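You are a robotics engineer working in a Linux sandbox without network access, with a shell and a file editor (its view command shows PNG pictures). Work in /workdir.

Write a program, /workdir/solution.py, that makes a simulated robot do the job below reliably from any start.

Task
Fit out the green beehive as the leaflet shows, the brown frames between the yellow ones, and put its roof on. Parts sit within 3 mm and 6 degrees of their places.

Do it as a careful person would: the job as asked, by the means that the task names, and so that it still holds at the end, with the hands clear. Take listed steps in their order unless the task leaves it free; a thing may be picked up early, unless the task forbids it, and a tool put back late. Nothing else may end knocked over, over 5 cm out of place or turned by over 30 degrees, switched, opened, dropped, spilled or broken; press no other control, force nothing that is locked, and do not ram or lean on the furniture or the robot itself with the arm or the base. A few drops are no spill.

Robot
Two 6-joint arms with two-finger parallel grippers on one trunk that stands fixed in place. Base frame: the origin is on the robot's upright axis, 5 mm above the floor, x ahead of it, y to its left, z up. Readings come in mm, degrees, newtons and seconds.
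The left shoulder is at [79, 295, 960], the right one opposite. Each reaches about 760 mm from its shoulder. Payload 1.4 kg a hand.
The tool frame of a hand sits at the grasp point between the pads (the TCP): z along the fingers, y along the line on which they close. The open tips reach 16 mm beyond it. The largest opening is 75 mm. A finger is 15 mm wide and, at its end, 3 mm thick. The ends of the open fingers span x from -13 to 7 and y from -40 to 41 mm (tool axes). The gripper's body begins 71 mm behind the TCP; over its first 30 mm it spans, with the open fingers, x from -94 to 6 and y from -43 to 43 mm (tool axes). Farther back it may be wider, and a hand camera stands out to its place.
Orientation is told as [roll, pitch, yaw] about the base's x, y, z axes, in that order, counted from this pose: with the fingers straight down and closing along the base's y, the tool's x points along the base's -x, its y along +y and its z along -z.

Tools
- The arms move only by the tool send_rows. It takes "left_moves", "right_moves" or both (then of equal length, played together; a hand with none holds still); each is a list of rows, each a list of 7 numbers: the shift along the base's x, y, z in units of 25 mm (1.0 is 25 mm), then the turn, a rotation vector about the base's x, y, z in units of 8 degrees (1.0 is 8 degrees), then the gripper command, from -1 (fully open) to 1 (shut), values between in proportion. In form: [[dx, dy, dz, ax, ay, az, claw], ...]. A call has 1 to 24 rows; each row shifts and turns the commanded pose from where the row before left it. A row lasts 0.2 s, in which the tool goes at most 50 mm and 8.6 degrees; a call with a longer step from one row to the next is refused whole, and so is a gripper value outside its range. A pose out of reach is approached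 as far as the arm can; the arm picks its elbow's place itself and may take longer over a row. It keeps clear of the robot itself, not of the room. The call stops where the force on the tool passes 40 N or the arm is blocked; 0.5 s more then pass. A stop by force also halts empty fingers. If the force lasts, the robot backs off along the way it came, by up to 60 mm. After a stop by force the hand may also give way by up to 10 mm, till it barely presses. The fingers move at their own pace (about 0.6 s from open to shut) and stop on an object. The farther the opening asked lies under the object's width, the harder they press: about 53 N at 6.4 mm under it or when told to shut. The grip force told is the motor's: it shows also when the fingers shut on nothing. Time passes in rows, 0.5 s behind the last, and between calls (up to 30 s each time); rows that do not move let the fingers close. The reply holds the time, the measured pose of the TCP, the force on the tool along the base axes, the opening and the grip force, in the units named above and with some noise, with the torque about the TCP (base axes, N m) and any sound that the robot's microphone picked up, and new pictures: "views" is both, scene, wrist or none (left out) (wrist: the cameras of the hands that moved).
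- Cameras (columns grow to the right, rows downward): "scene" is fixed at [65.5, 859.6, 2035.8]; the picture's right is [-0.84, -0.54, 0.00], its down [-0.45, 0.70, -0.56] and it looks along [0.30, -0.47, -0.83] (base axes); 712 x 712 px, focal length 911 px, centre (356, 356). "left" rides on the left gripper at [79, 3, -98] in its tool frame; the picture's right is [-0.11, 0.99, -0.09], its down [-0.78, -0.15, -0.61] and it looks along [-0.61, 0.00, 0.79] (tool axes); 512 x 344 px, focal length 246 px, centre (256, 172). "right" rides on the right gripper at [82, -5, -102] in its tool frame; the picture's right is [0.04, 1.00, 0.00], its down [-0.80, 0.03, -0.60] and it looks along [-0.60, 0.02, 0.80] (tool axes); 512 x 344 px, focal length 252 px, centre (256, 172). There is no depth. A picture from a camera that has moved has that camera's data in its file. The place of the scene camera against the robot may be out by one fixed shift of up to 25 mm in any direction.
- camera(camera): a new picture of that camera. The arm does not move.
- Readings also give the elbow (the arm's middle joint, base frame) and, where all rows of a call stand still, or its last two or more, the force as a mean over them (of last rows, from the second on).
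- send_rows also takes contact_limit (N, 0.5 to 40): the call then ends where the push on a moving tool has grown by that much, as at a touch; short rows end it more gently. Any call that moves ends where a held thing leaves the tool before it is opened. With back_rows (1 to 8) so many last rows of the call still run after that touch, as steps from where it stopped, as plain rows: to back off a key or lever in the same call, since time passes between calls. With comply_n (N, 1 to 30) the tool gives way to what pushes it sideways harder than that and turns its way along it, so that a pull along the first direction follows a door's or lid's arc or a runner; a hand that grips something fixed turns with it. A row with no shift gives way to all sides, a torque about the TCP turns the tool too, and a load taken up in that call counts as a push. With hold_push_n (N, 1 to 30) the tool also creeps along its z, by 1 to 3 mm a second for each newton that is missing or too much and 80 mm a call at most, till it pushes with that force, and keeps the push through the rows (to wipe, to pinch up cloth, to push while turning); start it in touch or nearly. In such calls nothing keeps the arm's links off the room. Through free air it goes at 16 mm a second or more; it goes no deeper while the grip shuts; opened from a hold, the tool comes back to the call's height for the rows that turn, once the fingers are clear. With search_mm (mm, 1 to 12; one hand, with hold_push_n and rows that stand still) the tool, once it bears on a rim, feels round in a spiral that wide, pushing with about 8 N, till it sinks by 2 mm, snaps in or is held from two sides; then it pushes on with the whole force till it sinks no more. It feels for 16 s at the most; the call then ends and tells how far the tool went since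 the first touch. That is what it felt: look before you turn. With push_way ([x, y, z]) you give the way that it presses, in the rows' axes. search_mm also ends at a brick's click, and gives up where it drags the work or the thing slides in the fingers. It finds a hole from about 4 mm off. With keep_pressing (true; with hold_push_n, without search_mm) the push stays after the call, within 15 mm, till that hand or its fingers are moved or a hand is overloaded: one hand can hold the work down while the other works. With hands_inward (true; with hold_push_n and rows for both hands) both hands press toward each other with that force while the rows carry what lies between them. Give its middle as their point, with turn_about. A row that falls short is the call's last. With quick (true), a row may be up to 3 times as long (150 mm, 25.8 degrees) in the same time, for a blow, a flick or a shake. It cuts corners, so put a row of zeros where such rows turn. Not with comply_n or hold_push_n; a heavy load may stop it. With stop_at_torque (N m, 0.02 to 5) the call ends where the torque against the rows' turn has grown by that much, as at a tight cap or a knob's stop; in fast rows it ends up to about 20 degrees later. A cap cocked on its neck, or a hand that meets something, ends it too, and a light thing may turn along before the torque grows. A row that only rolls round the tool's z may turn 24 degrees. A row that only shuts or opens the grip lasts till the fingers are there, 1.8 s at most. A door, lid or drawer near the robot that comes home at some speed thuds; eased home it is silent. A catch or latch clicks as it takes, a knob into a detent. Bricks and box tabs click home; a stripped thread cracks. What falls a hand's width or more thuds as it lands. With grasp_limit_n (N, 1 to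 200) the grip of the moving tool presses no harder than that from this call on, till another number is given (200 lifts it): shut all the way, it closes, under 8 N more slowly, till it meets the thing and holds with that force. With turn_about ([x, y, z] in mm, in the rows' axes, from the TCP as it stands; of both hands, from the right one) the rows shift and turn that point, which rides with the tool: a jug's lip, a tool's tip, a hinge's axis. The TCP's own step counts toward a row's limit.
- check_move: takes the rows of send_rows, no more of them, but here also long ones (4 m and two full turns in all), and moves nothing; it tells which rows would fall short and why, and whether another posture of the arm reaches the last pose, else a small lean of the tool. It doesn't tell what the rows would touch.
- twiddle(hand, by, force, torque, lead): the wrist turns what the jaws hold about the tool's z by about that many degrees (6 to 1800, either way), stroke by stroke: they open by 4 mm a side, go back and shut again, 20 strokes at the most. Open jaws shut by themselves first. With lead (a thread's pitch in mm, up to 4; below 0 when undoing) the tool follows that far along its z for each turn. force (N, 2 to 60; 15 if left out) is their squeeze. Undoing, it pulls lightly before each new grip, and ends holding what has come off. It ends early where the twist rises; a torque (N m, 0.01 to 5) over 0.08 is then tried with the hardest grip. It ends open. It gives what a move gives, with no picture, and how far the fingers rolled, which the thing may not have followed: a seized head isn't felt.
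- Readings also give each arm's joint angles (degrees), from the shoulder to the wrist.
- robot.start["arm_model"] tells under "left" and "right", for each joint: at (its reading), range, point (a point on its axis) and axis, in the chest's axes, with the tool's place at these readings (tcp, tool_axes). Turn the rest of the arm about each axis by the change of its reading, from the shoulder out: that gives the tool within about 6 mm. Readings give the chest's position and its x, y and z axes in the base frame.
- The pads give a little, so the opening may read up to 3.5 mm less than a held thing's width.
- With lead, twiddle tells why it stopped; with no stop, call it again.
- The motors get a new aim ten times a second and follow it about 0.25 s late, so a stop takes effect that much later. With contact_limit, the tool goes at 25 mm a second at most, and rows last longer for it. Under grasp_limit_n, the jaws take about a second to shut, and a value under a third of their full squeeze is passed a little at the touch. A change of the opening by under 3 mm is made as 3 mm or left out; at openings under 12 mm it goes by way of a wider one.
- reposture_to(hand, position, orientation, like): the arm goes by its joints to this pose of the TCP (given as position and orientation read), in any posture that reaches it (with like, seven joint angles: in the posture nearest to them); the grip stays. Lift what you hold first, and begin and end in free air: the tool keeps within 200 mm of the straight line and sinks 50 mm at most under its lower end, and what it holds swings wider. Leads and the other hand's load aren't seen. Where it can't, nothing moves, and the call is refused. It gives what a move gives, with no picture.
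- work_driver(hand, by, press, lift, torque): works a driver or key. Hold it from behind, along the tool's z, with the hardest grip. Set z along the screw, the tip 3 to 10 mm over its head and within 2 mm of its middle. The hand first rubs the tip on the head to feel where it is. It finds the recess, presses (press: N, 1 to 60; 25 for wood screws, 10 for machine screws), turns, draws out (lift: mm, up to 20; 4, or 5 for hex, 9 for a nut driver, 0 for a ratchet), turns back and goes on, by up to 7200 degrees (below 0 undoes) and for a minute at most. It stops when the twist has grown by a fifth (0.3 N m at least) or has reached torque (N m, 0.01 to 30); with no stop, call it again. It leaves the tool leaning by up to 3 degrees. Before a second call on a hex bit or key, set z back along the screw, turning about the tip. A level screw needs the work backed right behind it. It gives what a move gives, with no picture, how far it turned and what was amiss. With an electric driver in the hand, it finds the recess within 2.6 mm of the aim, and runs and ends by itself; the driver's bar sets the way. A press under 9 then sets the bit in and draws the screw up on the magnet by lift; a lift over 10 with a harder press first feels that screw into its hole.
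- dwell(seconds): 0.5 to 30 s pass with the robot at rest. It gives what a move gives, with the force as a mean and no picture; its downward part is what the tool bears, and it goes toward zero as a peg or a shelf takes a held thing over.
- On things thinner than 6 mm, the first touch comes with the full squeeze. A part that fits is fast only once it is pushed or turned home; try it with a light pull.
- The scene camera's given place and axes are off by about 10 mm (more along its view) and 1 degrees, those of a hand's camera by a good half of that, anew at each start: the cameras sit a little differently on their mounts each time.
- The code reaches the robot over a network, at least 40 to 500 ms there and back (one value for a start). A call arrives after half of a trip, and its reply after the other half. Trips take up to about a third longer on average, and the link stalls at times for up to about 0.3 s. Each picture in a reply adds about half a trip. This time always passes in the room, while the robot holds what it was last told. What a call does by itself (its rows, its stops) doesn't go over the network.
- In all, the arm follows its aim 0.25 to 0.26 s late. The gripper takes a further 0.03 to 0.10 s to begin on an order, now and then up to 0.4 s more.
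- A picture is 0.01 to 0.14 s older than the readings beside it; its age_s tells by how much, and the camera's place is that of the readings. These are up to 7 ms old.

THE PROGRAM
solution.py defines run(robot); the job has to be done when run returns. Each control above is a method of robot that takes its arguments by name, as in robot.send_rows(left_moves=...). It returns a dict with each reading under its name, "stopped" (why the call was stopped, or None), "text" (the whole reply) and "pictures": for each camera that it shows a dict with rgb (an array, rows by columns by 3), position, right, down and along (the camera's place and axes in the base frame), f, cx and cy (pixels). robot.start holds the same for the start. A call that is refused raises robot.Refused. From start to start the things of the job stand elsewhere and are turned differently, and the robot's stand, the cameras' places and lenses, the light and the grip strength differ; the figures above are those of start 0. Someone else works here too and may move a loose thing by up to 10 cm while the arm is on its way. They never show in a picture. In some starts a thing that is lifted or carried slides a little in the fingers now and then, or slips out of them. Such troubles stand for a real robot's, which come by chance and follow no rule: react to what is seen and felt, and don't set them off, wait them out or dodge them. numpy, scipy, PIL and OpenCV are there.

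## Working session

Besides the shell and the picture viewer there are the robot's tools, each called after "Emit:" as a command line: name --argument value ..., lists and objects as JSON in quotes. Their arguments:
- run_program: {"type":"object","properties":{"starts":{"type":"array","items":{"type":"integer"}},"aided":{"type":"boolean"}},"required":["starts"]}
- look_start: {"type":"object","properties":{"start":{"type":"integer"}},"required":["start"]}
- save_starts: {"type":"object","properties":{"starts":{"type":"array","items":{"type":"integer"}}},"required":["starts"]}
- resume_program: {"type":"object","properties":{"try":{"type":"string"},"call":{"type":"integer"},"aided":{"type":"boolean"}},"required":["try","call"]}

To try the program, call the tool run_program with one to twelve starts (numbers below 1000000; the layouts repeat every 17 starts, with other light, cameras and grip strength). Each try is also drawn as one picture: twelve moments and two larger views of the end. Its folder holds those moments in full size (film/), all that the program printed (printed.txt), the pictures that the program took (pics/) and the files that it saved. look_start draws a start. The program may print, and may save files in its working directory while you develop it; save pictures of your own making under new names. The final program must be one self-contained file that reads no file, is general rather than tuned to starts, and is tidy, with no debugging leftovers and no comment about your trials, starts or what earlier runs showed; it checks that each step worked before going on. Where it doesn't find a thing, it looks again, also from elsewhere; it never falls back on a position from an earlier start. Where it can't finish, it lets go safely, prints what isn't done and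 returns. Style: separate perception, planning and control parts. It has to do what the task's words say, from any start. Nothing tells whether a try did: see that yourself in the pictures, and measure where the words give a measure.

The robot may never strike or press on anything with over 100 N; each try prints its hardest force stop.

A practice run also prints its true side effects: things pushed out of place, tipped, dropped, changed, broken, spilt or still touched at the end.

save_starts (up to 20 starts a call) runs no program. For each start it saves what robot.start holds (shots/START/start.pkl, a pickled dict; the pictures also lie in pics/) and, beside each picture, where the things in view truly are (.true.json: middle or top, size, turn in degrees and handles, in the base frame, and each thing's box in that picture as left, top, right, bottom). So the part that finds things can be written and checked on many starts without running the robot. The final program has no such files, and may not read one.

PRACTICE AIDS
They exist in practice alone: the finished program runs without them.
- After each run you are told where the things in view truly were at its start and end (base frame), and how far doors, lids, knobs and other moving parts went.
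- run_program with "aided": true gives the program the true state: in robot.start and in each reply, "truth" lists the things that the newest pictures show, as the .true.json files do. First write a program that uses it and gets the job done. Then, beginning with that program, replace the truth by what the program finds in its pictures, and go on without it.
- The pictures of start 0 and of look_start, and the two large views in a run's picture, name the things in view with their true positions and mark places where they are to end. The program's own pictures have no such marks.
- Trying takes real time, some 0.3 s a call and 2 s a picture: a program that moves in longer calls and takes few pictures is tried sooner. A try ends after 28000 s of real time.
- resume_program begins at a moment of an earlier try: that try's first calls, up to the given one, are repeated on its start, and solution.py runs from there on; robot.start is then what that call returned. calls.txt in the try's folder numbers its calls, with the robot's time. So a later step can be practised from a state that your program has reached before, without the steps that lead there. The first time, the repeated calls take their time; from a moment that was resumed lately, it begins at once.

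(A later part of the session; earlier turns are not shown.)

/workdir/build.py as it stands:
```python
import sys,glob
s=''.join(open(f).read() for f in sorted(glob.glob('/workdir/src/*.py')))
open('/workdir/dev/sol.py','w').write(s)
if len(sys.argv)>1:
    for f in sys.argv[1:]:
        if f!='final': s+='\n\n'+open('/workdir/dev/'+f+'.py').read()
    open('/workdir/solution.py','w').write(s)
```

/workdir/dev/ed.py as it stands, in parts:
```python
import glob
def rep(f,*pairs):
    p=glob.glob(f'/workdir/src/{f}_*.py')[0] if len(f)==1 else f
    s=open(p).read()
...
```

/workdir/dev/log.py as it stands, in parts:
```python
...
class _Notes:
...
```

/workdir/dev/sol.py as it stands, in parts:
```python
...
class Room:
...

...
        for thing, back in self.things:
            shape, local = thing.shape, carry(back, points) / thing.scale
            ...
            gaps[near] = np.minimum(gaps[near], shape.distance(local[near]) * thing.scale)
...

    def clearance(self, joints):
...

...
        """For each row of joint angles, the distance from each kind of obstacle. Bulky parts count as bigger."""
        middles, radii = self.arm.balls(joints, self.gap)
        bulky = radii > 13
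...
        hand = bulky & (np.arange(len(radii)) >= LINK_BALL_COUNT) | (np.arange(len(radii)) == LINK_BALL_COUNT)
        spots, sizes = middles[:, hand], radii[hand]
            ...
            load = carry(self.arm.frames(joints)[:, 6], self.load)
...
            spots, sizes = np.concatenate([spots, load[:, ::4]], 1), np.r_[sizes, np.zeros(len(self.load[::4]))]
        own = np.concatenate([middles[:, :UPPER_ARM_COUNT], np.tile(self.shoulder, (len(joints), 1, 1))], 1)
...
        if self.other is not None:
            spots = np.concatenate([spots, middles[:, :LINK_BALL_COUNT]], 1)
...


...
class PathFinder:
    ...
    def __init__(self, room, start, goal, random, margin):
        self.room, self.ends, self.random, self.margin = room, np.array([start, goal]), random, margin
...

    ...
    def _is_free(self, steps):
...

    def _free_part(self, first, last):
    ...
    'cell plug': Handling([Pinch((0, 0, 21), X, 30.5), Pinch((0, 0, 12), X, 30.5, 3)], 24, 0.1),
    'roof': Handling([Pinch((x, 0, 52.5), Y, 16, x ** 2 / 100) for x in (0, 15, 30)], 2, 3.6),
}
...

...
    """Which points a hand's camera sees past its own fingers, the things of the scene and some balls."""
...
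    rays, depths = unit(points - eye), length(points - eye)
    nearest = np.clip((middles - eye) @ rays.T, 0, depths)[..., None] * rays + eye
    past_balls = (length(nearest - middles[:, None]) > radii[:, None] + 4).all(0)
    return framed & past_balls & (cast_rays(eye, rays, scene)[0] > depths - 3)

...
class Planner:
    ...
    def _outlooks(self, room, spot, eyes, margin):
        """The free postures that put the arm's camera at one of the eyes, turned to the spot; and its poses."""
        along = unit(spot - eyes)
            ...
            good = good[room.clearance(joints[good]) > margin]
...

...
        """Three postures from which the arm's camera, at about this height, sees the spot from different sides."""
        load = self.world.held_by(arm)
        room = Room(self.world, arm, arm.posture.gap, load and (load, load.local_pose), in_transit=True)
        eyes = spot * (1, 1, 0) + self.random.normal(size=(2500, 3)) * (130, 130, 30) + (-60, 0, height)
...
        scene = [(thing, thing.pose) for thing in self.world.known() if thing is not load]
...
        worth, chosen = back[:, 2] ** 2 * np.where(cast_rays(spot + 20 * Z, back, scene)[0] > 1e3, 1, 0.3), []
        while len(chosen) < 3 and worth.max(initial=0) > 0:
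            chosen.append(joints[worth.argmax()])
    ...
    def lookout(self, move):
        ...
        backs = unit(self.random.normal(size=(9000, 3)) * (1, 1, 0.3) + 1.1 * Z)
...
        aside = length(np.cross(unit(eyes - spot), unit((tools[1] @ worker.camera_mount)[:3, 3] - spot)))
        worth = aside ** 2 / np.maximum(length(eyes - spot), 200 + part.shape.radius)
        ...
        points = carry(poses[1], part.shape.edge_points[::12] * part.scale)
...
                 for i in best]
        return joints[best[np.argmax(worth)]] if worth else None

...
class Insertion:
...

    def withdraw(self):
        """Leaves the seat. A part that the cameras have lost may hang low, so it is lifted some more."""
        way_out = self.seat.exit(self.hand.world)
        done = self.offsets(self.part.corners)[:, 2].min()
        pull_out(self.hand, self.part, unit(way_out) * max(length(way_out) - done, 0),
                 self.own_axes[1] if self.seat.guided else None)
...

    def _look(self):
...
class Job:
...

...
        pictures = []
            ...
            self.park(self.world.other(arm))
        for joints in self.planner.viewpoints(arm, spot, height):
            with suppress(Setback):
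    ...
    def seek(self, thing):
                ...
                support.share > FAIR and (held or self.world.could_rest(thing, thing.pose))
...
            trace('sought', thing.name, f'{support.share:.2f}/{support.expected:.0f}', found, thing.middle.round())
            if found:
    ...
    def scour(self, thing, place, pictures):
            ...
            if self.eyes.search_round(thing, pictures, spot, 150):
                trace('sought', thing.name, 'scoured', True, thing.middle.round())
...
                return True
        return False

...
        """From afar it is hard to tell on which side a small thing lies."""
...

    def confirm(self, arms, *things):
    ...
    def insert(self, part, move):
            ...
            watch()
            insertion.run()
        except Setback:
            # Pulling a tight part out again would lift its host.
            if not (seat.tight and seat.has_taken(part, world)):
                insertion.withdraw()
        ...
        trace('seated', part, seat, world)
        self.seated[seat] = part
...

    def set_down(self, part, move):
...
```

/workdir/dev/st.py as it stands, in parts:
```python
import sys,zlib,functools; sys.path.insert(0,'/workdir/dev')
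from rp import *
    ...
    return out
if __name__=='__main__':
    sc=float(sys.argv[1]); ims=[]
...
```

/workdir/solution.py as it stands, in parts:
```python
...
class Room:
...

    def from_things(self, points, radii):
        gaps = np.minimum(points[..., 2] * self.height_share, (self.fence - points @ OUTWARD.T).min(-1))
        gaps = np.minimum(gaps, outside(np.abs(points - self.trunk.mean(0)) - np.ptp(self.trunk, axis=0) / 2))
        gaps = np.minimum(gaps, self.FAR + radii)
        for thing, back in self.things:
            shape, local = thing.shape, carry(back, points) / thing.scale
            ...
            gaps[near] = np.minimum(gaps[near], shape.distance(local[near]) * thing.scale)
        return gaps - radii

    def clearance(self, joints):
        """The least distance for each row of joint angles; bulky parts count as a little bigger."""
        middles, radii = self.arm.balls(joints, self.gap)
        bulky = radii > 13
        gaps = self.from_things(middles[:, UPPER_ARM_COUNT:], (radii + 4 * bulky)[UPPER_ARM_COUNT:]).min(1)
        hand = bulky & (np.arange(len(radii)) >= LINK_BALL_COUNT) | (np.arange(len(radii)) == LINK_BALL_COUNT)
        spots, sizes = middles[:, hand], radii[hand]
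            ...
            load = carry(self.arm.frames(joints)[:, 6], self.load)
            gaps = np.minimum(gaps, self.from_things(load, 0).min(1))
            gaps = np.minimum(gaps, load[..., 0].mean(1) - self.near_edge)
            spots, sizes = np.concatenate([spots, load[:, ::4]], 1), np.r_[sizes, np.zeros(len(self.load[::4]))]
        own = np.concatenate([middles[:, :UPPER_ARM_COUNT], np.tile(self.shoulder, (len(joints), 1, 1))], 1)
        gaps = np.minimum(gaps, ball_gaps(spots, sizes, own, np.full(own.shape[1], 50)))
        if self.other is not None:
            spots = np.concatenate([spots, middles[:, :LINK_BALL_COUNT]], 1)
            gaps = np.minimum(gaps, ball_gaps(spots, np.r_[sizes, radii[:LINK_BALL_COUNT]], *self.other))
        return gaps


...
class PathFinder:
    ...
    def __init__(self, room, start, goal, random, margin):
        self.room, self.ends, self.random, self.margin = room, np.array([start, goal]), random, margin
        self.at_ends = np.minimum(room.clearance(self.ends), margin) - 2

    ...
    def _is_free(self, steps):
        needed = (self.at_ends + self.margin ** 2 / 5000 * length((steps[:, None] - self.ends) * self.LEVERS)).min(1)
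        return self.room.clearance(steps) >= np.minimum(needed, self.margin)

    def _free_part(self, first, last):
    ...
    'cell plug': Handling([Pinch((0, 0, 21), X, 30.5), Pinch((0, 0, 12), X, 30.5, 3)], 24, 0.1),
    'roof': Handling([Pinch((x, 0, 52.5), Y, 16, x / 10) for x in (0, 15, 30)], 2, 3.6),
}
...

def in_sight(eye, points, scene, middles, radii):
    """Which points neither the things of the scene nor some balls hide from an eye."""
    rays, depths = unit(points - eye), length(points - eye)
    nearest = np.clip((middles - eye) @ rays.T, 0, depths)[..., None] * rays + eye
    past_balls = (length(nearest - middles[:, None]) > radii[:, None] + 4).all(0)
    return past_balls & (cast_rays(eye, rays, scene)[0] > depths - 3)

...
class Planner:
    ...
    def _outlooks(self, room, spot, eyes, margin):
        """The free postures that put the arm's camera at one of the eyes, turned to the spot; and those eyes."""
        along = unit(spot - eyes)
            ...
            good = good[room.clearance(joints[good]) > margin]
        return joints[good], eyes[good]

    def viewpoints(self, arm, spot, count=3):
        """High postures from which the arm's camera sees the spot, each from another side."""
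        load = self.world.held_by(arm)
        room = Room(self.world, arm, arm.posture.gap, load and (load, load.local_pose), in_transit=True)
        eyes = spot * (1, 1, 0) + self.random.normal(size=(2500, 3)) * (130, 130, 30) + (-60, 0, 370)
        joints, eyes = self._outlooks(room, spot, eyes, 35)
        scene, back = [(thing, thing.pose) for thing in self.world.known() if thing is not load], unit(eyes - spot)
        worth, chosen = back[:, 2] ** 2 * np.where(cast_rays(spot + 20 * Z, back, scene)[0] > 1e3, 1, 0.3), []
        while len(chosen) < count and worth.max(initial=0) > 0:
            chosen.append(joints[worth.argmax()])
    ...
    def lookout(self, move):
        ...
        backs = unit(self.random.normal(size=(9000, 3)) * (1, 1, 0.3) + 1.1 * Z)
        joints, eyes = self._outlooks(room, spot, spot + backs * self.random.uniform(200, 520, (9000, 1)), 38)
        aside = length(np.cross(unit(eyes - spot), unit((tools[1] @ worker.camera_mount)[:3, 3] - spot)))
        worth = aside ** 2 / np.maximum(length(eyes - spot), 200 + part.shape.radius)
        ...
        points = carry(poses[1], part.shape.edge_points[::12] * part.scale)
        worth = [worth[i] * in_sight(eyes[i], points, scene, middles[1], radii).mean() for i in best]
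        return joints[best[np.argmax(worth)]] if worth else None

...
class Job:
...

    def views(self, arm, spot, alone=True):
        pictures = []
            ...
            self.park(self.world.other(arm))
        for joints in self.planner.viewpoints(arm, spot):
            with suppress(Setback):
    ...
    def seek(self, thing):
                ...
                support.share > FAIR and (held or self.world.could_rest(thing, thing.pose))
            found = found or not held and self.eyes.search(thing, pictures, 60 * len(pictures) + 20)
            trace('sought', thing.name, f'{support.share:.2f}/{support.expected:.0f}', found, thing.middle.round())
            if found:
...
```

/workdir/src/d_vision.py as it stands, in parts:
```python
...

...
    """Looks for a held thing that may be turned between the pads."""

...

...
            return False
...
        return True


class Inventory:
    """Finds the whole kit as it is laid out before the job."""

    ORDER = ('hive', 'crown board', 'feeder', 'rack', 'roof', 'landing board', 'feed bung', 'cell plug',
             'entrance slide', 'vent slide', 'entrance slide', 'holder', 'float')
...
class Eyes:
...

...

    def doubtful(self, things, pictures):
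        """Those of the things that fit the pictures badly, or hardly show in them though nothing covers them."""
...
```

```bash
cd /workdir; . ./env.sh; grep -n "POOR, \|POOR =" src/*.py | head -3; grep -n "def placed" -A9 src/a_geometry.py; cd dev; python - <<'E'
from ed import rep, span
rep('e', """    def from_things(self, points, radii):
        gaps = np.minimum(points[..., 2] * self.height_share, (self.fence - points @ OUTWARD.T).min(-1))
        gaps = np.minimum(gaps, outside(np.abs(points - self.trunk.mean(0)) - np.ptp(self.trunk, axis=0) / 2))
        gaps = np.minimum(gaps, self.FAR + radii)
""", """    def _from_surroundings(self, points, radii):
        gaps = np.full(points.shape[:-1], self.FAR) + radii
""", """        return gaps - radii

    def clearance(self, joints):
        \"\"\"The least distance for each row of joint angles; bulky parts count as a little bigger.\"\"\"
""", """        trunk = outside(np.abs(points - self.trunk.mean(0)) - np.ptp(self.trunk, axis=0) / 2)
        fence = (self.fence - points @ OUTWARD.T).min(-1)
        return [(each - radii).min(1) for each in (gaps, trunk, fence, points[..., 2] * self.height_share)]

    def clearance(self, joints):
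        return self.clearances(joints).min(1)

    def clearances(self, joints):
        \"\"\"For each row of joint angles, the distance from each kind of obstacle. Bulky parts count as bigger.\"\"\"
""", """        gaps = self.from_things(middles[:, UPPER_ARM_COUNT:], (radii + 4 * bulky)[UPPER_ARM_COUNT:]).min(1)
""", """        gaps = self._from_surroundings(middles[:, UPPER_ARM_COUNT:], (radii + 4 * bulky)[UPPER_ARM_COUNT:])
""", """            gaps = np.minimum(gaps, self.from_things(load, 0).min(1))
            gaps = np.minimum(gaps, load[..., 0].mean(1) - self.near_edge)
""", """            gaps += self._from_surroundings(load, 0) + [load[..., 0].mean(1) - self.near_edge]
""", """        gaps = np.minimum(gaps, ball_gaps(spots, sizes, own, np.full(own.shape[1], 50)))
""", """        gaps.append(ball_gaps(spots, sizes, own, np.full(own.shape[1], 50)))
""", """            gaps = np.minimum(gaps, ball_gaps(spots, np.r_[sizes, radii[:LINK_BALL_COUNT]], *self.other))
        return gaps
""", """            gaps.append(ball_gaps(spots, np.r_[sizes, radii[:LINK_BALL_COUNT]], *self.other))
        return np.transpose(gaps)
""", "np.minimum(room.clearance(self.ends), margin) - 2", "np.minimum(room.clearances(self.ends), margin) - 2",
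"""        needed = (self.at_ends + self.margin ** 2 / 5000 * length((steps[:, None] - self.ends) * self.LEVERS)).min(1)
        return self.room.clearance(steps) >= np.minimum(needed, self.margin)
""", """        growth = self.margin ** 2 / 5000 * length((steps[:, None] - self.ends) * self.LEVERS)
        needed = np.minimum((self.at_ends + growth[..., None]).min(1), self.margin)
        return (self.room.clearances(steps) >= needed).all(1)
""", "Y, 16, x / 10) for x in (0, 15, 30)]", "Y, 16, x ** 2 / 100) for x in (0, 15, 30)]",
"""def in_sight(eye, points, scene, middles, radii):
    \"\"\"Which points neither the things of the scene nor some balls hide from an eye.\"\"\"
""", """def in_sight(camera, points, scene, middles, radii):
    \"\"\"Which points a hand's camera sees past its own fingers, the things of the scene and some balls.\"\"\"
    eye, (right, down, ahead) = camera[:3, 3], carry(inverse(camera), points).T
    framed = (np.maximum(np.abs(right), 1.5 * np.abs(down)) < ahead) & (np.abs(right) > 0.6 * down)
""", "    return past_balls & (cast", "    return framed & past_balls & (cast",
"turned to the spot; and those eyes.", "turned to the spot; and its poses.",
"        return joints[good], eyes[good]", "        return joints[good], cameras[good]",
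"""    def viewpoints(self, arm, spot, count=3):
        \"\"\"High postures from which the arm's camera sees the spot, each from another side.\"\"\"
""", """    def viewpoints(self, arm, spot, height):
        \"\"\"Three postures from which the arm's camera, at about this height, sees the spot from different sides.\"\"\"
""", """(-60, 0, 370)
        joints, eyes = self._outlooks(room, spot, eyes, 35)
        scene, back = [(thing, thing.pose) for thing in self.world.known() if thing is not load], unit(eyes - spot)
""", """(-60, 0, height)
        joints, cameras = self._outlooks(room, spot, eyes, height / 10 - 2)
        scene = [(thing, thing.pose) for thing in self.world.known() if thing is not load]
        back = unit(cameras[:, :3, 3] - spot)
""", "while len(chosen) < count and worth", "while len(chosen) < 3 and worth",
"""        joints, eyes = self._outlooks(room, spot, spot + backs * self.random.uniform(200, 520, (9000, 1)), 38)
""", """        joints, cameras = self._outlooks(room, spot, spot + backs * self.random.uniform(200, 520, (9000, 1)), 38)
        eyes, hive = cameras[:, :3, 3], self.world['hive']
""", """        worth = [worth[i] * in_sight(eyes[i], points, scene, middles[1], radii).mean() for i in best]
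""", """        marks = carry(hive.pose, hive.shape.edge_points[::40] * hive.scale)
        worth = [worth[i] * in_sight(cameras[i], points, scene, middles[1], radii).mean()
                 * in_sight(cameras[i], marks, scene + [(part, poses[1])], middles[1], radii).mean() ** 0.5
                 for i in best]
""")
rep('d', """class Inventory:
""", """class HeldFinder(Finder):
    \"\"\"Looks for a held thing that may be turned between the pads.\"\"\"

    FREEDOM = np.array([1, 1, 1, 1.3, 1.3, 1.3])

    def find_turned(self):
        thing, arm, views = self.thing, self.thing.parent, self._best_views(self.thing.middle)
        pivots = [arm.pose @ placed(PAD_MIDDLE), placed(thing.middle, arm.pose[:3, :3])]
        guesses = [pivot @ turn @ inverse(pivot) @ thing.pose
                   for pivot in pivots for turn in turned(1, np.arange(0, 360, 15) * DEG)]
        if not self._take_best([self._fit(guess, views) for guess in guesses]):
            return False
        thing.put(thing.pose, np.full(6, 1.5), arm, arm.pose)
        return True


class Inventory:
""", """    def doubtful(self, things, pictures):""", """    def search_hand(self, thing, pictures):
        return HeldFinder(self.tracker, thing, pictures + [self.picture(thing.parent.hand)], GOOD).find_turned()

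    def doubtful(self, things, pictures):""")
rep('h', """    def views(self, arm, spot, alone=True):""", """    def views(self, arm, spot, alone=True, height=370):""",
"self.planner.viewpoints(arm, spot):", "self.planner.viewpoints(arm, spot, height):",
"""            found = found or not held and self.eyes.search(thing, pictures, 60 * len(pictures) + 20)
""", """            if not found and held:
                found = self.eyes.search_hand(thing, pictures)
            elif not found and (found := self.eyes.search(thing, pictures, 60 * len(pictures) + 20)):
                self.peer_at(thing, pictures)
""", """                trace('sought', thing.name, 'scoured', True, thing.middle.round())
                return True
        return False
""", """                trace('sought', thing.name, 'scoured', True, thing.middle.round())
                self.peer_at(thing, pictures)
                return True
        return False

    def peer_at(self, thing, pictures):
        \"\"\"From afar it is hard to tell on which side a small thing lies.\"\"\"
        spot = thing.middle
        if thing.shape.radius < 60:
            nearer = self.views(self.arms_for(spot)[0], spot, height=spot[2] + 170)
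            self.eyes.search_round(thing, nearer + pictures, spot, 30)
            trace('sought', thing.name, 'peered', len(nearer), thing.middle.round(), thing.pose[2, :3].round(1))
""", """        watch()
        try:
            insertion.run()
""", """        try:
            watch()
            insertion.run()
""", """        self.seated[seat] = part
""", """        self.seated[seat] = part
        self.obscure.discard(part)
""")
rep('g', """    def withdraw(self):
        way_out""", """    def withdraw(self):
        \"\"\"Leaves the seat. A part that the cameras have lost may hang low, so it is lifted some more.\"\"\"
        way_out""", """                 self.own_axes[1] if self.seat.guided else None)
""", """                 self.own_axes[1] if self.seat.guided else None)
        if self.part.misses:
            self.hand.glide(placed(25 * Z) @ self.hand.arm.pose)
""")
E
cd ..; python build.py; python dev/lint.py; python - <<'E'
import sys; sys.path.insert(0,'/workdir/dev')
from st import *
print({k:(round(s.radius),len(s.edge_points)) for k,s in SHAPES.items()})
run='021_start97'; W,_,_=state(run,977); pics=pictures_of(W,run,range(970,978))+pictures_of(W,run,[979,980,981,982,983])[-1:]
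print([(p.call,p.carrier.hand) for p in pics]); pics=pics[:-1]
t=W['cell plug']; t0=time.time(); p0=t.pose; print(HeldFinder(Tracker(W),t,pics,GOOD).find_turned(),time.time()-t0,(twist_of(inverse(p0)@t.pose)/np.repeat((1,DEG),3)).round(1))
print([Tracker(W).absorb(p)[t] for p in pics])
E
```

```text
src/d_vision.py:260:POOR, FAIR, GOOD, FINE = 0.45, 0.62, 0.69, 0.76
34:def placed(position=(0, 0, 0), rotation=np.eye(3)):
35-    position, rotation = np.asarray(position, float), np.asarray(rotation, float)
36-    pose = np.zeros(np.broadcast_shapes(position.shape[:-1], rotation.shape[:-2]) + (4, 4))
37-    pose[..., :3, :3], pose[..., :3, 3], pose[..., 3, 3] = rotation, position, 1
38-    return pose
39-
40-
41-def turned(axis, angle):
42-    """A turn about the x, y or z axis (0, 1 or 2)."""
43-    i, j = (axis + 1) % 3, (axis + 2) % 3
undefined {}
unused ['args', '_']
long [] lines 3063
{'hive': (166, 8324), 'rack': (130, 2996), 'holder': (66, 940), 'landing board': (45, 356), 'entrance slide': (38, 288), 'vent slide': (38, 288), 'feeder': (78, 1708), 'float': (62, 304), 'excluder': (85, 712), 'any frame': (82, 704), 'brood frame': (82, 704), 'honey frame': (82, 704), 'crown board': (131, 1030), 'feed bung': (30, 216), 'cell plug': (25, 160), 'roof': (156, 2012)}
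[(972, 'right'), (975, 'right'), (977, 'right'), (983, 'left')]
True 12.476154327392578 [-13.1  16.7  18.7  76.1  72.9  -1.7]
[Support(expected=np.float64(13.75), found=np.float64(10.938423536650866)), Support(expected=np.float64(15.5), found=np.float64(12.166362969672921)), Support(expected=np.float64(23.75), found=np.float64(16.8203177794113))]
```

```bash
cd /workdir; . ./env.sh; sed -i 's/if thing.shape.radius < 60:/if thing.shape.radius < 70:/' src/h_job.py; python build.py; (python dev/tworld.py 'range(5,7)' > tmp/o1.txt 2>&1 &) ; time python dev/mock.py 15 | tail -12; cat tmp/o1.txt; cat > tmp/lo.py <<'E'
# lookout quality for the roof at logged states
import sys; sys.path.insert(0,'/workdir/dev')
from st import *
for s in (90,92,94,95,96,99,101):
    run=f'021_start{s}'; L=[l for l in open(f'/workdir/runs/{run}/trace.txt') if 'lookout' in l]; i=int(L[-1].split()[0]); W,pic,_=state(run,i)
    roof=W['roof']; arm=roof.parent; seat=SEATS[-1]; P=Planner(W); t=time.time()
    j=P.lookout(Move(roof,Grip(arm,inverse(roof.local_pose),16),seat.pose_for(roof,W),0,seat)); t=time.time()-t
    o=W.other(arm); out=[]
    for q in (np.array(eval(L[-1].split('lookout')[1].replace('.',',')))*DEG,j):
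        cam=o.frames(q)[6]@o.camera_mount; h=W['hive']; pose=placed(12*Z)@seat.pose_for(roof,W); sc=[(x,pose if x is roof else x.pose) for x in W.known()]; m,r=arm.balls(arm.posture.joints,20)
        out.append((in_sight(cam,carry(h.pose,h.shape.edge_points[::10]*h.scale),sc,m,r).sum(),in_sight(cam,carry(pose,roof.shape.edge_points[::10]*h.scale),sc,m,r).sum(),round(length(cam[:3,3]-roof.middle)),round(cam[2,3])))
    print(s,np.array(out).tolist(),round(t,1)); load_run.cache_clear()
E
python tmp/lo.py
```

```text
    excluder hand 11.1
    brood frame hand 9.5
    brood frame hand 9.3
    honey frame hand 9.8
    honey frame hand 13.9
    crown board table 6.2
Setback: no free way for the right arm.
    crown board table 7.2
    roof table 9.0
15 calls 435 pics 344 open 0 154
 5 r4/0        l-28Hr68/6  r-28Hl64/3  r64/6       l-0Tr36/1   r40/3       r44/2       r48/2       r40/2       r48/7       r-12Tr36/1  r36/2       l40/3       l64/11      31
 6 l-0/0       l4Hr96Hl44/2 l12Hr-88Hl44/2 l40/2       l44/2       r64/8       r60/3       r60/4       r68Hl48/1   XXX         r48/3       l32/2       l-12/1      l28/1       55
lookouts dist, angle, elev [[273.0, 333.0, 426.0], [43.0, 95.0, 111.0], [20.0, 30.0, 74.0]]
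90 [[27, 86, 322, 341], [138, 93, 420, 478]] 1.0
92 [[6, 95, 340, 308], [132, 101, 411, 431]] 1.0
94 [[39, 107, 362, 273], [138, 103, 365, 323]] 1.0
95 [[92, 84, 348, 280], [140, 100, 450, 464]] 1.0
96 [[2, 88, 373, 251], [136, 106, 363, 321]] 1.0
99 [[18, 96, 331, 309], [121, 99, 333, 403]] 0.9
101 [[9, 87, 268, 272], [170, 111, 365, 388]] 0.9
real	2m34.247s
user	2m29.950s
sys	0m2.329s
```

```bash
cd /workdir; . ./env.sh; cat > tmp/pb.py <<'E'
# path benchmark: replan carries from logged states (after 'lifted') to the posture reached at the end of the carry
import sys; sys.path.insert(0,'/workdir/dev')
from st import *
from multiprocessing import Pool
def one(run):
    d,calls,notes,ev=load_run(run); L=[l for l in open(d+'/trace.txt')]; out=[]
    for k,l in enumerate(L):
        if ' lifted ' not in l: continue
        i=int(l.split()[0]); W,_,_=state(run,i); arm=next((a for a in W.arms.values() if W.held_by(a)),None)
        j=i+1; last=None
        while calls[j][0]=='camera' or arm.hand+'_moves' in calls[j][1]:
            if calls[j][0]!='camera':
                if last and calls[j-1][0]=='camera' and calls[j-1][1]['camera']!='scene': break
                last=j
            j+=1
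        if not last: continue
        goal=read_joints(calls[last][2],arm.hand); load=W.held_by(arm); room=Room(W,arm,arm.posture.gap,(load,load.local_pose),in_transit=True); t=time.time()
        for m in (24,15,8,0):
            c=m and PathFinder(room,arm.posture.joints,goal,np.random.default_rng(i),m).find()
            if c: break
        top=c and arm.frames(paced(c))[:,6,2,3].max()
        out.append((run[-3:],i,load.name,m,time.time()-t,top,room.clearances(np.array([arm.posture.joints,goal])).clip(-99,30).round().astype(int).tolist()))
    load_run.cache_clear(); return out
if __name__=='__main__':
    with Pool(2) as p: R=sum(p.map(one,[f'021_start{s}' for s in range(90,102)],1),[])
    print(len(R),{m:sum(r[3]==m for r in R) for m in (24,15,8,0)},'time',np.percentile([r[4] for r in R],(50,90,100)).round(1),'top',np.percentile([r[5] for r in R],(50,90,100)).round())
    for r in R:
        if r[3]<24: print(r[:4],str(r[6]).replace(' ',''))
E
time python tmp/pb.py
```

```text
189 {24: 178, 15: 8, 8: 2, 0: 1} time [ 0.9  3.  21.6] top [260. 323. 412.]
('t90', 738, 'crown board', 8) [[30,30,30,5,30,30,30,10,30,30,30],[27,30,30,3,21,15,30,7,30,30,30]]
('t90', 762, 'crown board', 8) [[30,30,30,4,20,4,30,10,30,30,30],[30,30,30,30,16,30,30,30,30,30,30]]
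('t92', 740, 'crown board', 15) [[30,30,30,-5,30,27,30,10,30,30,30],[30,30,30,27,19,30,30,30,30,30,30]]
('t93', 875, 'crown board', 15) [[30,30,30,1,21,30,30,10,30,30,30],[30,30,30,30,16,30,30,30,30,30,30]]
('t94', 901, 'roof', 15) [[30,30,30,4,30,30,30,9,30,30,30],[30,30,30,30,30,30,30,30,30,30,30]]
('t95', 666, 'crown board', 15) [[30,30,30,6,25,30,30,10,30,30,30],[30,30,30,3,29,30,30,8,30,30,30]]
('t95', 693, 'crown board', 15) [[30,30,30,4,29,30,30,10,30,30,30],[30,30,30,30,17,30,30,30,30,30,30]]
('t96', 924, 'roof', 15) [[30,30,30,2,29,30,30,9,30,30,30],[30,30,30,30,30,30,30,30,30,30,30]]
('t97', 798, 'crown board', 15) [[30,30,30,-1,25,30,30,10,30,30,30],[30,30,30,30,17,30,30,30,30,30,30]]
('t99', 147, 'vent slide', 15) [[30,30,30,4,11,30,30,10,30,30,30],[11,30,30,12,6,30,30,19,30,30,30]]
('100', 1058, 'crown board', 0) [[30,20,30,-4,30,3,30,11,30,30,30],[30,30,30,30,30,30,30,30,30,30,30]]
real	2m48.133s
user	5m15.669s
sys	0m2.051s
```

```bash
cd /workdir; . ./env.sh; cd dev; python - <<'E'
from ed import rep, span
rep('e', """        self.at_ends = np.minimum(room.clearances(self.ends), margin) - 2
""", """        gaps = room.clearances(self.ends)
        self.at_ends = np.minimum(gaps, gaps.min(1, keepdims=True).clip(margin / 2, margin)) - 2
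""")
E
cd ..; python build.py; sed -i "s/if not last: continue/if not last or len(sys.argv)>1 and W.held_by(arm).shape.radius<100: continue/" tmp/pb.py; time python tmp/pb.py big
```

```text
35 {24: 24, 15: 8, 8: 2, 0: 1} time [ 2.7 10.4 22.7] top [240. 293. 388.]
('t90', 738, 'crown board', 8) [[30,30,30,5,30,30,30,10,30,30,30],[27,30,30,3,21,15,30,7,30,30,30]]
('t90', 762, 'crown board', 8) [[30,30,30,4,20,4,30,10,30,30,30],[30,30,30,30,16,30,30,30,30,30,30]]
('t92', 740, 'crown board', 15) [[30,30,30,-5,30,27,30,10,30,30,30],[30,30,30,27,19,30,30,30,30,30,30]]
('t93', 875, 'crown board', 15) [[30,30,30,1,21,30,30,10,30,30,30],[30,30,30,30,16,30,30,30,30,30,30]]
('t94', 675, 'crown board', 15) [[30,30,30,-7,30,29,30,10,30,30,30],[30,30,30,28,14,30,30,30,30,30,30]]
('t94', 901, 'roof', 15) [[30,30,30,4,30,30,30,9,30,30,30],[30,30,30,30,30,30,30,30,30,30,30]]
('t95', 666, 'crown board', 15) [[30,30,30,6,25,30,30,10,30,30,30],[30,30,30,3,29,30,30,8,30,30,30]]
('t95', 693, 'crown board', 15) [[30,30,30,4,29,30,30,10,30,30,30],[30,30,30,30,17,30,30,30,30,30,30]]
('t96', 924, 'roof', 15) [[30,30,30,2,29,30,30,9,30,30,30],[30,30,30,30,30,30,30,30,30,30,30]]
('t97', 798, 'crown board', 15) [[30,30,30,-1,25,30,30,10,30,30,30],[30,30,30,30,17,30,30,30,30,30,30]]
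('100', 1058, 'crown board', 0) [[30,20,30,-4,30,3,30,11,30,30,30],[30,30,30,30,30,30,30,30,30,30,30]]
real	1m43.571s
user	2m59.977s
sys	0m1.751s
```

```bash
cd /workdir; . ./env.sh; grep -n "def joint_room" -A5 src/a_geometry.py; cd dev; python - <<'E'
from ed import rep, span
rep('e', """        for attempt in range(300):
            side, spread = attempt % 2, min(0.06 + 0.008 * attempt, 0.6)
            target = self._round(start + (goal - start) * self.random.random() + spread * upward, spread, 1)[0]
            branch = self._nearest(trees[side], target)
""", """        for attempt in range(450):
            side, spread = attempt % 2, min(0.06 + 0.005 * attempt, 0.6)
            target = self._round(start + (goal - start) * self.random.random() + spread * upward, spread, 1)[0]
            branch = self._nearest(trees[side], target)
            if attempt % 4 < 2:
                target = self._raised(branch[-1])
""", """    def _grow_trees(self):
""", """    def _raised(self, joints):
        \"\"\"A posture that has the tool somewhat higher and aside, but not turned.\"\"\"
        raised = solve_joints(placed(30 * self.random.normal(size=(8, 3)) + 45 * Z) @ link_frames(joints)[6])
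        return next(iter(raised[joint_room(raised) > 3 * DEG]), joints)

    def _grow_trees(self):
""")
E
cd ..; python build.py; time python tmp/pb.py big
```

```text
166:def joint_room(joints):
167-    """How far the joint nearest to a limit is from it; negative where there is no such posture."""
168-    return np.nan_to_num(np.minimum(joints - JOINT_LOW, JOINT_HIGH - joints).min(-1), nan=-1.0)
169-
170-
171-def ball_row(first, last, radius, count):
35 {24: 32, 15: 0, 8: 2, 0: 1} time [ 2.4  4.6 31.5] top [242. 318. 423.]
('t90', 738, 'crown board', 8) [[30,30,30,5,30,30,30,10,30,30,30],[27,30,30,3,21,15,30,7,30,30,30]]
('t90', 762, 'crown board', 8) [[30,30,30,4,20,4,30,10,30,30,30],[30,30,30,30,16,30,30,30,30,30,30]]
('100', 1058, 'crown board', 0) [[30,20,30,-4,30,3,30,11,30,30,30],[30,30,30,30,30,30,30,30,30,30,30]]
real	1m31.007s
user	2m23.042s
sys	0m2.466s
```

```bash
cd /workdir; . ./env.sh; grep -n "^TRUNK" -B1 -A1 src/*.py; cd dev; python - <<'E'
from ed import rep, span
rep('e', "carry(world.base.pose, TRUNK + [[-18], [18]])", "carry(world.base.pose, TRUNK)",
"np.ptp(self.trunk, axis=0) / 2)\n", "np.ptp(self.trunk, axis=0) / 2 - 18 * np.any(radii))\n")
E
cd ..; python build.py; python dev/lint.py; sed -i 's/for s in range(90,102)\]/for s in (eval(sys.argv[2]) if len(sys.argv)>2 else range(90,102))]/' tmp/pb.py; time python tmp/pb.py big '(90,100)'; grep -n "def let_fall" -A14 src/c_belief.py; grep -n "def could_rest" -A10 src/c_belief.py
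```

```text
src/a_geometry.py-204-# The bench that bears the arms, in the base frame: lowest and highest corner.
src/a_geometry.py:205:TRUNK = np.array([[-200.0, -460, 805], [160, 460, 895]])
undefined {}
unused ['args', '_']
long [] lines 3071
7 {24: 4, 15: 2, 8: 1, 0: 0} time [ 2.7 16.2 25.5] top [242. 397. 423.]
('t90', 738, 'crown board', 15) [[30,30,30,5,30,30,30,10,30,30,30],[27,30,30,3,21,30,30,7,30,30,30]]
('t90', 762, 'crown board', 15) [[30,30,30,4,20,28,30,10,30,30,30],[30,30,30,30,16,30,30,30,30,30,30]]
('100', 1058, 'crown board', 8) [[30,20,30,-4,30,22,30,11,30,30,30],[30,30,30,30,30,30,30,30,30,30,30]]
265:    def let_fall(self, thing):
266-        """Puts a thing where it would come to rest if it fell straight down."""
267-        for drop in np.arange(0, max(carry(thing.pose, thing.skin)[:, 2].min(), 1), 2):
268-            bearer = self.bearer(thing, placed(-(drop + 3) * Z) @ thing.pose, 2.5)
269-            if bearer:
270-                break
271-        thing.put(placed(-drop * Z) @ thing.pose, np.zeros(6), bearer)
272-        thing.loosen((4, 4, 3, 3, 3, 5), placed(thing.middle))
273-
274-    def note_table(self):
275-        """Wherever things stand, there is table."""
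276-        corners = [carry(thing.pose, thing.corners)[:, :2] for thing in self.known() if thing.parent is None]
277-        self.table = cv2.convexHull(np.vstack(corners + [self.table]).astype(np.float32))[:, 0]
278-
279-    def overhang(self, points):
255:    def could_rest(self, thing, pose):
256-        """Whether the thing, at that pose, would neither be sunk into the table nor hang in the air."""
257-        lowest = carry(pose, thing.skin)[:, 2].min()
258-        return abs(lowest) < 4.5 or lowest > 0 and self.bearer(thing, pose, -3.5) is not None
259-
260-    def is_covered(self, thing):
261-        column = thing.middle + np.outer(np.arange(0, 200, 4), Z)
262-        return any(other.shape.distance(carry(inverse(other.pose), column) / other.scale).min() < 0
263-                   for other in self.known() if other is not thing)
264-
265-    def let_fall(self, thing):
real	0m31.381s
user	0m50.889s
sys	0m1.150s
```

```bash
cd /workdir; . ./env.sh; cat > dev/x3.py <<'E'
import os
_S = int(os.getcwd().rsplit('start', 1)[1]) if 'start' in os.getcwd() else 1004
_rnd = np.random.default_rng(_S); _PHASE = ['']
_names = ['landing board', 'entrance slide', 'vent slide', 'feeder', 'float', 'excluder', 'brood frame', 'honey frame', 'crown board', 'feed bung', 'cell plug', 'roof']
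_PLAN = {n: 'lift' if _rnd.random() < .3 else 'carry' for n in _names[_S % 3::3]}
_send0, _bring0, _pull0, _attempt0 = Hand._send, Job.bring, pull_out, Job.attempt
def _send3(self, aims):
    part = self.world.held_by(self.arm)
    if not (part and _PLAN.get(part.name) == _PHASE[0] and len(aims) >= 6 and (_PHASE[0] == 'lift' or _rnd.random() < .7 or len(aims) < 9)): return _send0(self, aims)
    k = int(_rnd.integers(len(aims) // 3, len(aims))); del _PLAN[part.name]
    _send0(self, aims[:k]); self.claw = float(np.clip(1 - 2 * (self.gap + 7) / FULL_GAP, -1, 1)); _send0(self, aims[k:k + 3])
    self.claw = 1.0; _send0(self, np.tile(aims[k:k + 3][-1], (4, 1)))
    trace('HEARD DROP', part.name, _PHASE[0], part.middle.round(), self.gap)
    raise Setback('test drop')
def _phased(f, name):
    def g(*a):
        _PHASE[0] = name
        try: return f(*a)
        finally: _PHASE[0] = ''
    return g
def _run3(self):
    self.survey(); self.planner.first_poses = {thing: thing.pose for thing in self.world.known() if thing.parent is None}
    order = self.planner.order()
    while seats := [seat for seat in order if seat not in self.seated and self.attempts[seat] < 5]: self.attempt(seats[0])
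    print('Not done:', [s.part for s in order if s not in self.seated]); self.clear_hands()
if _S >= 1000:
    Hand._send, Job.bring, pull_out, Job.run = _send3, _phased(_bring0, 'carry'), _phased(_pull0, 'lift'), _run3
    _print = print
    def print(*a, **k):
        if k or not str(a[0]).startswith('Setback'): _print(*a, **k)
E
python build.py log tr x3; python -c "import ast;ast.parse(open('solution.py').read())"; rm -rf bak/src_v10; cp -r src bak/src_v10
```

```text
(no output)
```

Emit:
run_program --starts '[1004,1005,1006,1007,1008,1009]' --aided true

```text
start 1004: the program ran to its end; ended at 4759 s after 1745 calls; force stops 0; side effects: none; picture: runs/022_start1004/film.png
truly, at the start (base frame, mm): hive box middle [589.0, -38.0, 813.0], turned -102.0 degrees; honey frame middle [535.0, -336.0, 814.0], turned 108.0 degrees; brood frame middle [499.0, -223.0, 814.0], turned -73.0 degrees; brood frame middle [511.0, -261.0, 814.0], turned 108.0 degrees; honey frame middle [547.0, -373.0, 814.0], turned 108.0 degrees; queen excluder middle [523.0, -298.0, 808.0], turned 108.0 degrees; syrup feeder middle [612.0, 168.0, 782.0], turned -88.0 degrees; cork float middle [459.0, 168.0, 778.0], turned -104.0 degrees; crown board middle [325.0, -347.0, 752.0], turned -107.0 degrees; cell plug middle [418.0, -129.0, 752.0], turned -93.0 degrees; feed bung middle [351.0, -11.0, 752.0], turned -99.0 degrees; hive roof middle [575.0, 321.0, 771.0], turned -5.0 degrees; entrance slide middle [344.0, 95.0, 775.0], turned -99.0 degrees; vent slide middle [353.0, 157.0, 775.0], turned -99.0 degrees; landing board middle [419.0, 33.0, 750.0], turned -128.0 degrees; slide holder middle [354.0, 125.0, 752.0], turned -99.0 degrees
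truly, at the end (base frame, mm): hive box middle [562.0, -25.0, 813.0], turned -117.0 degrees; crown board middle [575.0, -33.0, 892.0], turned -117.0 degrees; cell plug middle [602.0, 19.0, 891.0], turned -121.0 degrees; feed bung middle [565.0, -120.0, 890.0], turned -171.0 degrees; hive roof middle [248.0, -209.0, 771.0], turned -87.0 degrees; entrance slide middle [523.0, 52.0, 792.0], turned -117.0 degrees; vent slide middle [474.0, -44.0, 792.0], turned -117.0 degrees; landing board middle [511.0, 60.0, 758.0], turned -117.0 degrees; frame rest middle [523.0, -298.0, 799.0], turned -72.0 degrees; slide holder middle [355.0, 125.0, 752.0], turned -98.0 degrees
Not done: ['roof']
calls 1746 cpu 1534 rss 1671

start 1005: the program ran to its end; ended at 6001 s after 1731 calls; force stops 0; side effects: hive roof is still touched; picture: runs/022_start1005/film.png
truly, at the start (base frame, mm): hive box middle [528.0, -132.0, 810.0], turned -101.0 degrees; honey frame middle [475.0, -373.0, 812.0], turned 80.0 degrees; brood frame middle [483.0, -332.0, 812.0], turned 80.0 degrees; brood frame middle [454.0, -494.0, 812.0], turned 80.0 degrees; honey frame middle [461.0, -453.0, 812.0], turned 80.0 degrees; queen excluder middle [468.0, -413.0, 806.0], turned 80.0 degrees; syrup feeder middle [384.0, 155.0, 779.0], turned 156.0 degrees; cork float middle [473.0, 120.0, 774.0], turned -98.0 degrees; crown board middle [291.0, -411.0, 747.0], turned -95.0 degrees; cell plug middle [326.0, -230.0, 747.0], turned -131.0 degrees; feed bung middle [366.0, -142.0, 747.0], turned -109.0 degrees; hive roof middle [627.0, 247.0, 767.0], turned -14.0 degrees; entrance slide middle [659.0, 52.0, 771.0], turned -36.0 degrees; vent slide middle [606.0, 90.0, 771.0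], turned -36.0 degrees; landing board middle [331.0, -25.0, 745.0], turned -101.0 degrees; frame rest middle [468.0, -413.0, 796.0], turned -100.0 degrees
truly, at the end (base frame, mm): hive box middle [550.0, -172.0, 810.0], turned -115.0 degrees; honey frame middle [475.0, -373.0, 812.0], turned 80.0 degrees; brood frame middle [439.0, -22.0, 791.0], turned 161.0 degrees; brood frame middle [455.0, -495.0, 812.0], turned 80.0 degrees; queen excluder middle [349.0, 9.0, 796.0], turned -180.0 degrees; cork float middle [473.0, 120.0, 774.0], turned -98.0 degrees; hive roof middle [564.0, -179.0, 961.0], turned -115.0 degrees; entrance slide middle [507.0, -92.0, 789.0], turned -115.0 degrees; vent slide middle [459.0, -195.0, 789.0], turned -115.0 degrees; landing board middle [494.0, -86.0, 754.0], turned -115.0 degrees; frame rest middle [468.0, -413.0, 796.0], turned -100.0 degrees; slide holder middle [632.0, 69.0, 746.0], turned -38.0 degrees
line 2388, in _send
    reply = self.robot.send_rows(**{self.name + '_moves': rows[some].tolist()})
  File "solution.py", line 3088, in call
    if r.get('time', 0) > SIM_LIMIT: raise SystemError('sim limit')
                                     ^^^^^^^^^^^^^^^^^^^^^^^^^^^^^^
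SystemError: sim limit

calls 1732 cpu 2953 rss 568

start 1006: the program ran to its end; ended at 2125 s after 1370 calls; force stops 0; side effects: none; picture: runs/022_start1006/film.png
truly, at the start (base frame, mm): hive box middle [561.0, 63.0, 803.0], turned -90.0 degrees; honey frame middle [558.0, -193.0, 805.0], turned 81.0 degrees; brood frame middle [552.0, -231.0, 805.0], turned 81.0 degrees; brood frame middle [534.0, -346.0, 805.0], turned -99.0 degrees; honey frame middle [540.0, -308.0, 805.0], turned -99.0 degrees; queen excluder middle [546.0, -269.0, 799.0], turned 81.0 degrees; syrup feeder middle [419.0, 237.0, 773.0], turned 137.0 degrees; cork float middle [304.0, 218.0, 769.0], turned -167.0 degrees; crown board middle [371.0, -301.0, 744.0], turned -87.0 degrees; cell plug middle [321.0, -6.0, 743.0], turned -85.0 degrees; feed bung middle [383.0, 23.0, 743.0], turned -98.0 degrees; hive roof middle [431.0, 419.0, 762.0], turned 5.0 degrees; entrance slide middle [525.0, 301.0, 767.0], turned -20.0 degrees; vent slide middle [591.0, 304.0, 767.0], turned -179.0 degrees; landing board middle [314.0, 86.0, 742.0], turned -98.0 degrees; frame rest middle [546.0, -269.0, 790.0], turned -99.0 degrees
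truly, at the end (base frame, mm): hive box middle [527.0, 68.0, 803.0], turned -75.0 degrees; hive roof middle [541.0, 74.0, 895.0], turned -75.0 degrees; entrance slide middle [448.0, 100.0, 783.0], turned -75.0 degrees; vent slide middle [475.0, -3.0, 783.0], turned -75.0 degrees; landing board middle [434.0, 97.0, 750.0], turned -75.0 degrees; frame rest middle [546.0, -269.0, 790.0], turned -99.0 degrees
Not done: []
calls 1371 cpu 359 rss 960

start 1007: the program ran to its end; ended at 3386 s after 1260 calls; force stops 0; side effects: none; picture: runs/022_start1007/film.png
truly, at the start (base frame, mm): hive box middle [547.0, -77.0, 807.0], turned -69.0 degrees; honey frame middle [466.0, -385.0, 809.0], turned -117.0 degrees; brood frame middle [519.0, -281.0, 809.0], turned -117.0 degrees; brood frame middle [501.0, -316.0, 809.0], turned -117.0 degrees; honey frame middle [449.0, -419.0, 809.0], turned -117.0 degrees; queen excluder middle [484.0, -350.0, 803.0], turned 63.0 degrees; syrup feeder middle [603.0, 197.0, 777.0], turned -119.0 degrees; cork float middle [465.0, 191.0, 773.0], turned -83.0 degrees; crown board middle [302.0, -307.0, 748.0], turned -98.0 degrees; cell plug middle [386.0, -9.0, 747.0], turned -115.0 degrees; feed bung middle [307.0, -59.0, 747.0], turned -85.0 degrees; hive roof middle [568.0, 373.0, 766.0], turned -9.0 degrees; entrance slide middle [345.0, 189.0, 771.0], turned -106.0 degrees; vent slide middle [361.0, 243.0, 771.0], turned -106.0 degrees; landing board middle [412.0, 94.0, 746.0], turned -111.0 degrees; frame rest middle [484.0, -350.0, 794.0], turned -117.0 degrees
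truly, at the end (base frame, mm): hive box middle [547.0, -78.0, 807.0], turned -69.0 degrees; honey frame middle [466.0, -385.0, 809.0], turned -117.0 degrees; queen excluder middle [678.0, -333.0, 739.0], turned 10.0 degrees; crown board middle [379.0, -218.0, 751.0], turned -100.0 degrees; cell plug middle [388.0, -162.0, 750.0], turned -81.0 degrees; feed bung middle [396.0, -303.0, 752.0], turned 86.0 degrees; hive roof middle [561.0, -74.0, 899.0], turned -69.0 degrees; entrance slide middle [465.0, -55.0, 787.0], turned -69.0 degrees; landing board middle [449.0, -60.0, 754.0], turned -72.0 degrees; frame rest middle [484.0, -350.0, 794.0], turned -117.0 degrees; slide holder middle [357.0, 216.0, 749.0], turned -106.0 degrees
Not done: ['excluder', 'honey frame', 'crown board']
calls 1261 cpu 1646 rss 1470

start 1008: the program ran to its end; ended at 2791 s after 1260 calls; force stops 0; side effects: hive bung on the floor; picture: runs/022_start1008/film.png
truly, at the start (base frame, mm): hive box middle [564.0, -67.0, 805.0], turned -86.0 degrees; honey frame middle [496.0, -277.0, 806.0], turned 86.0 degrees; brood frame middle [498.0, -239.0, 806.0], turned 86.0 degrees; brood frame middle [490.0, -352.0, 806.0], turned 86.0 degrees; honey frame middle [487.0, -389.0, 806.0], turned 86.0 degrees; queen excluder middle [493.0, -314.0, 801.0], turned 86.0 degrees; syrup feeder middle [582.0, 127.0, 776.0], turned -83.0 degrees; cork float middle [454.0, 164.0, 772.0], turned -112.0 degrees; crown board middle [307.0, -350.0, 747.0], turned -111.0 degrees; cell plug middle [294.0, -134.0, 746.0], turned -97.0 degrees; feed bung middle [342.0, -175.0, 746.0], turned -116.0 degrees; hive roof middle [544.0, 320.0, 765.0], turned 3.0 degrees; entrance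 slide middle [339.0, 117.0, 770.0], turned 105.0 degrees; vent slide middle [355.0, 164.0, 770.0], turned 81.0 degrees; landing board middle [370.0, -16.0, 745.0], turned -65.0 degrees; frame rest middle [493.0, -314.0, 792.0], turned -94.0 degrees
truly, at the end (base frame, mm): hive box middle [534.0, -75.0, 805.0], turned -98.0 degrees; hive roof middle [549.0, -77.0, 895.0], turned -98.0 degrees; entrance slide middle [476.0, -16.0, 785.0], turned -98.0 degrees; vent slide middle [460.0, -119.0, 785.0], turned -98.0 degrees; landing board middle [463.0, -13.0, 753.0], turned -98.0 degrees; frame rest middle [493.0, -314.0, 792.0], turned -94.0 degrees; slide holder middle [351.0, 146.0, 749.0], turned -99.0 degrees
Not done: ['feed bung']
calls 1261 cpu 567 rss 399

start 1009: the program ran to its end; ended at 2592 s after 1321 calls; force stops 0; side effects: none; picture: runs/022_start1009/film.png
truly, at the start (base frame, mm): hive box middle [520.0, 150.0, 800.0], turned -59.0 degrees; honey frame middle [669.0, -55.0, 801.0], turned 63.0 degrees; brood frame middle [619.0, -154.0, 801.0], turned -117.0 degrees; brood frame middle [636.0, -121.0, 801.0], turned 63.0 degrees; honey frame middle [686.0, -22.0, 801.0], turned -117.0 degrees; queen excluder middle [653.0, -88.0, 796.0], turned 63.0 degrees; syrup feeder middle [446.0, 363.0, 771.0], turned 79.0 degrees; cork float middle [603.0, 422.0, 767.0], turned 126.0 degrees; crown board middle [469.0, -202.0, 743.0], turned -77.0 degrees; cell plug middle [444.0, -39.0, 742.0], turned -95.0 degrees; feed bung middle [381.0, -13.0, 742.0], turned -130.0 degrees; hive roof middle [442.0, 544.0, 760.0], turned 36.0 degrees; entrance slide middle [341.0, 251.0, 765.0], turned 113.0 degrees; vent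 slide middle [314.0, 296.0, 765.0], turned -68.0 degrees; landing board middle [348.0, 155.0, 741.0], turned -75.0 degrees; slide holder middle [329.0, 271.0, 744.0], turned -68.0 degrees
truly, at the end (base frame, mm): hive box middle [488.0, 134.0, 800.0], turned -59.0 degrees; hive roof middle [501.0, 143.0, 888.0], turned -59.0 degrees; entrance slide middle [407.0, 142.0, 781.0], turned -59.0 degrees; vent slide middle [460.0, 54.0, 781.0], turned -59.0 degrees; landing board middle [396.0, 136.0, 749.0], turned -59.0 degrees; slide holder middle [330.0, 272.0, 744.0], turned -67.0 degrees
Not done: []
calls 1322 cpu 393 rss 1206
```

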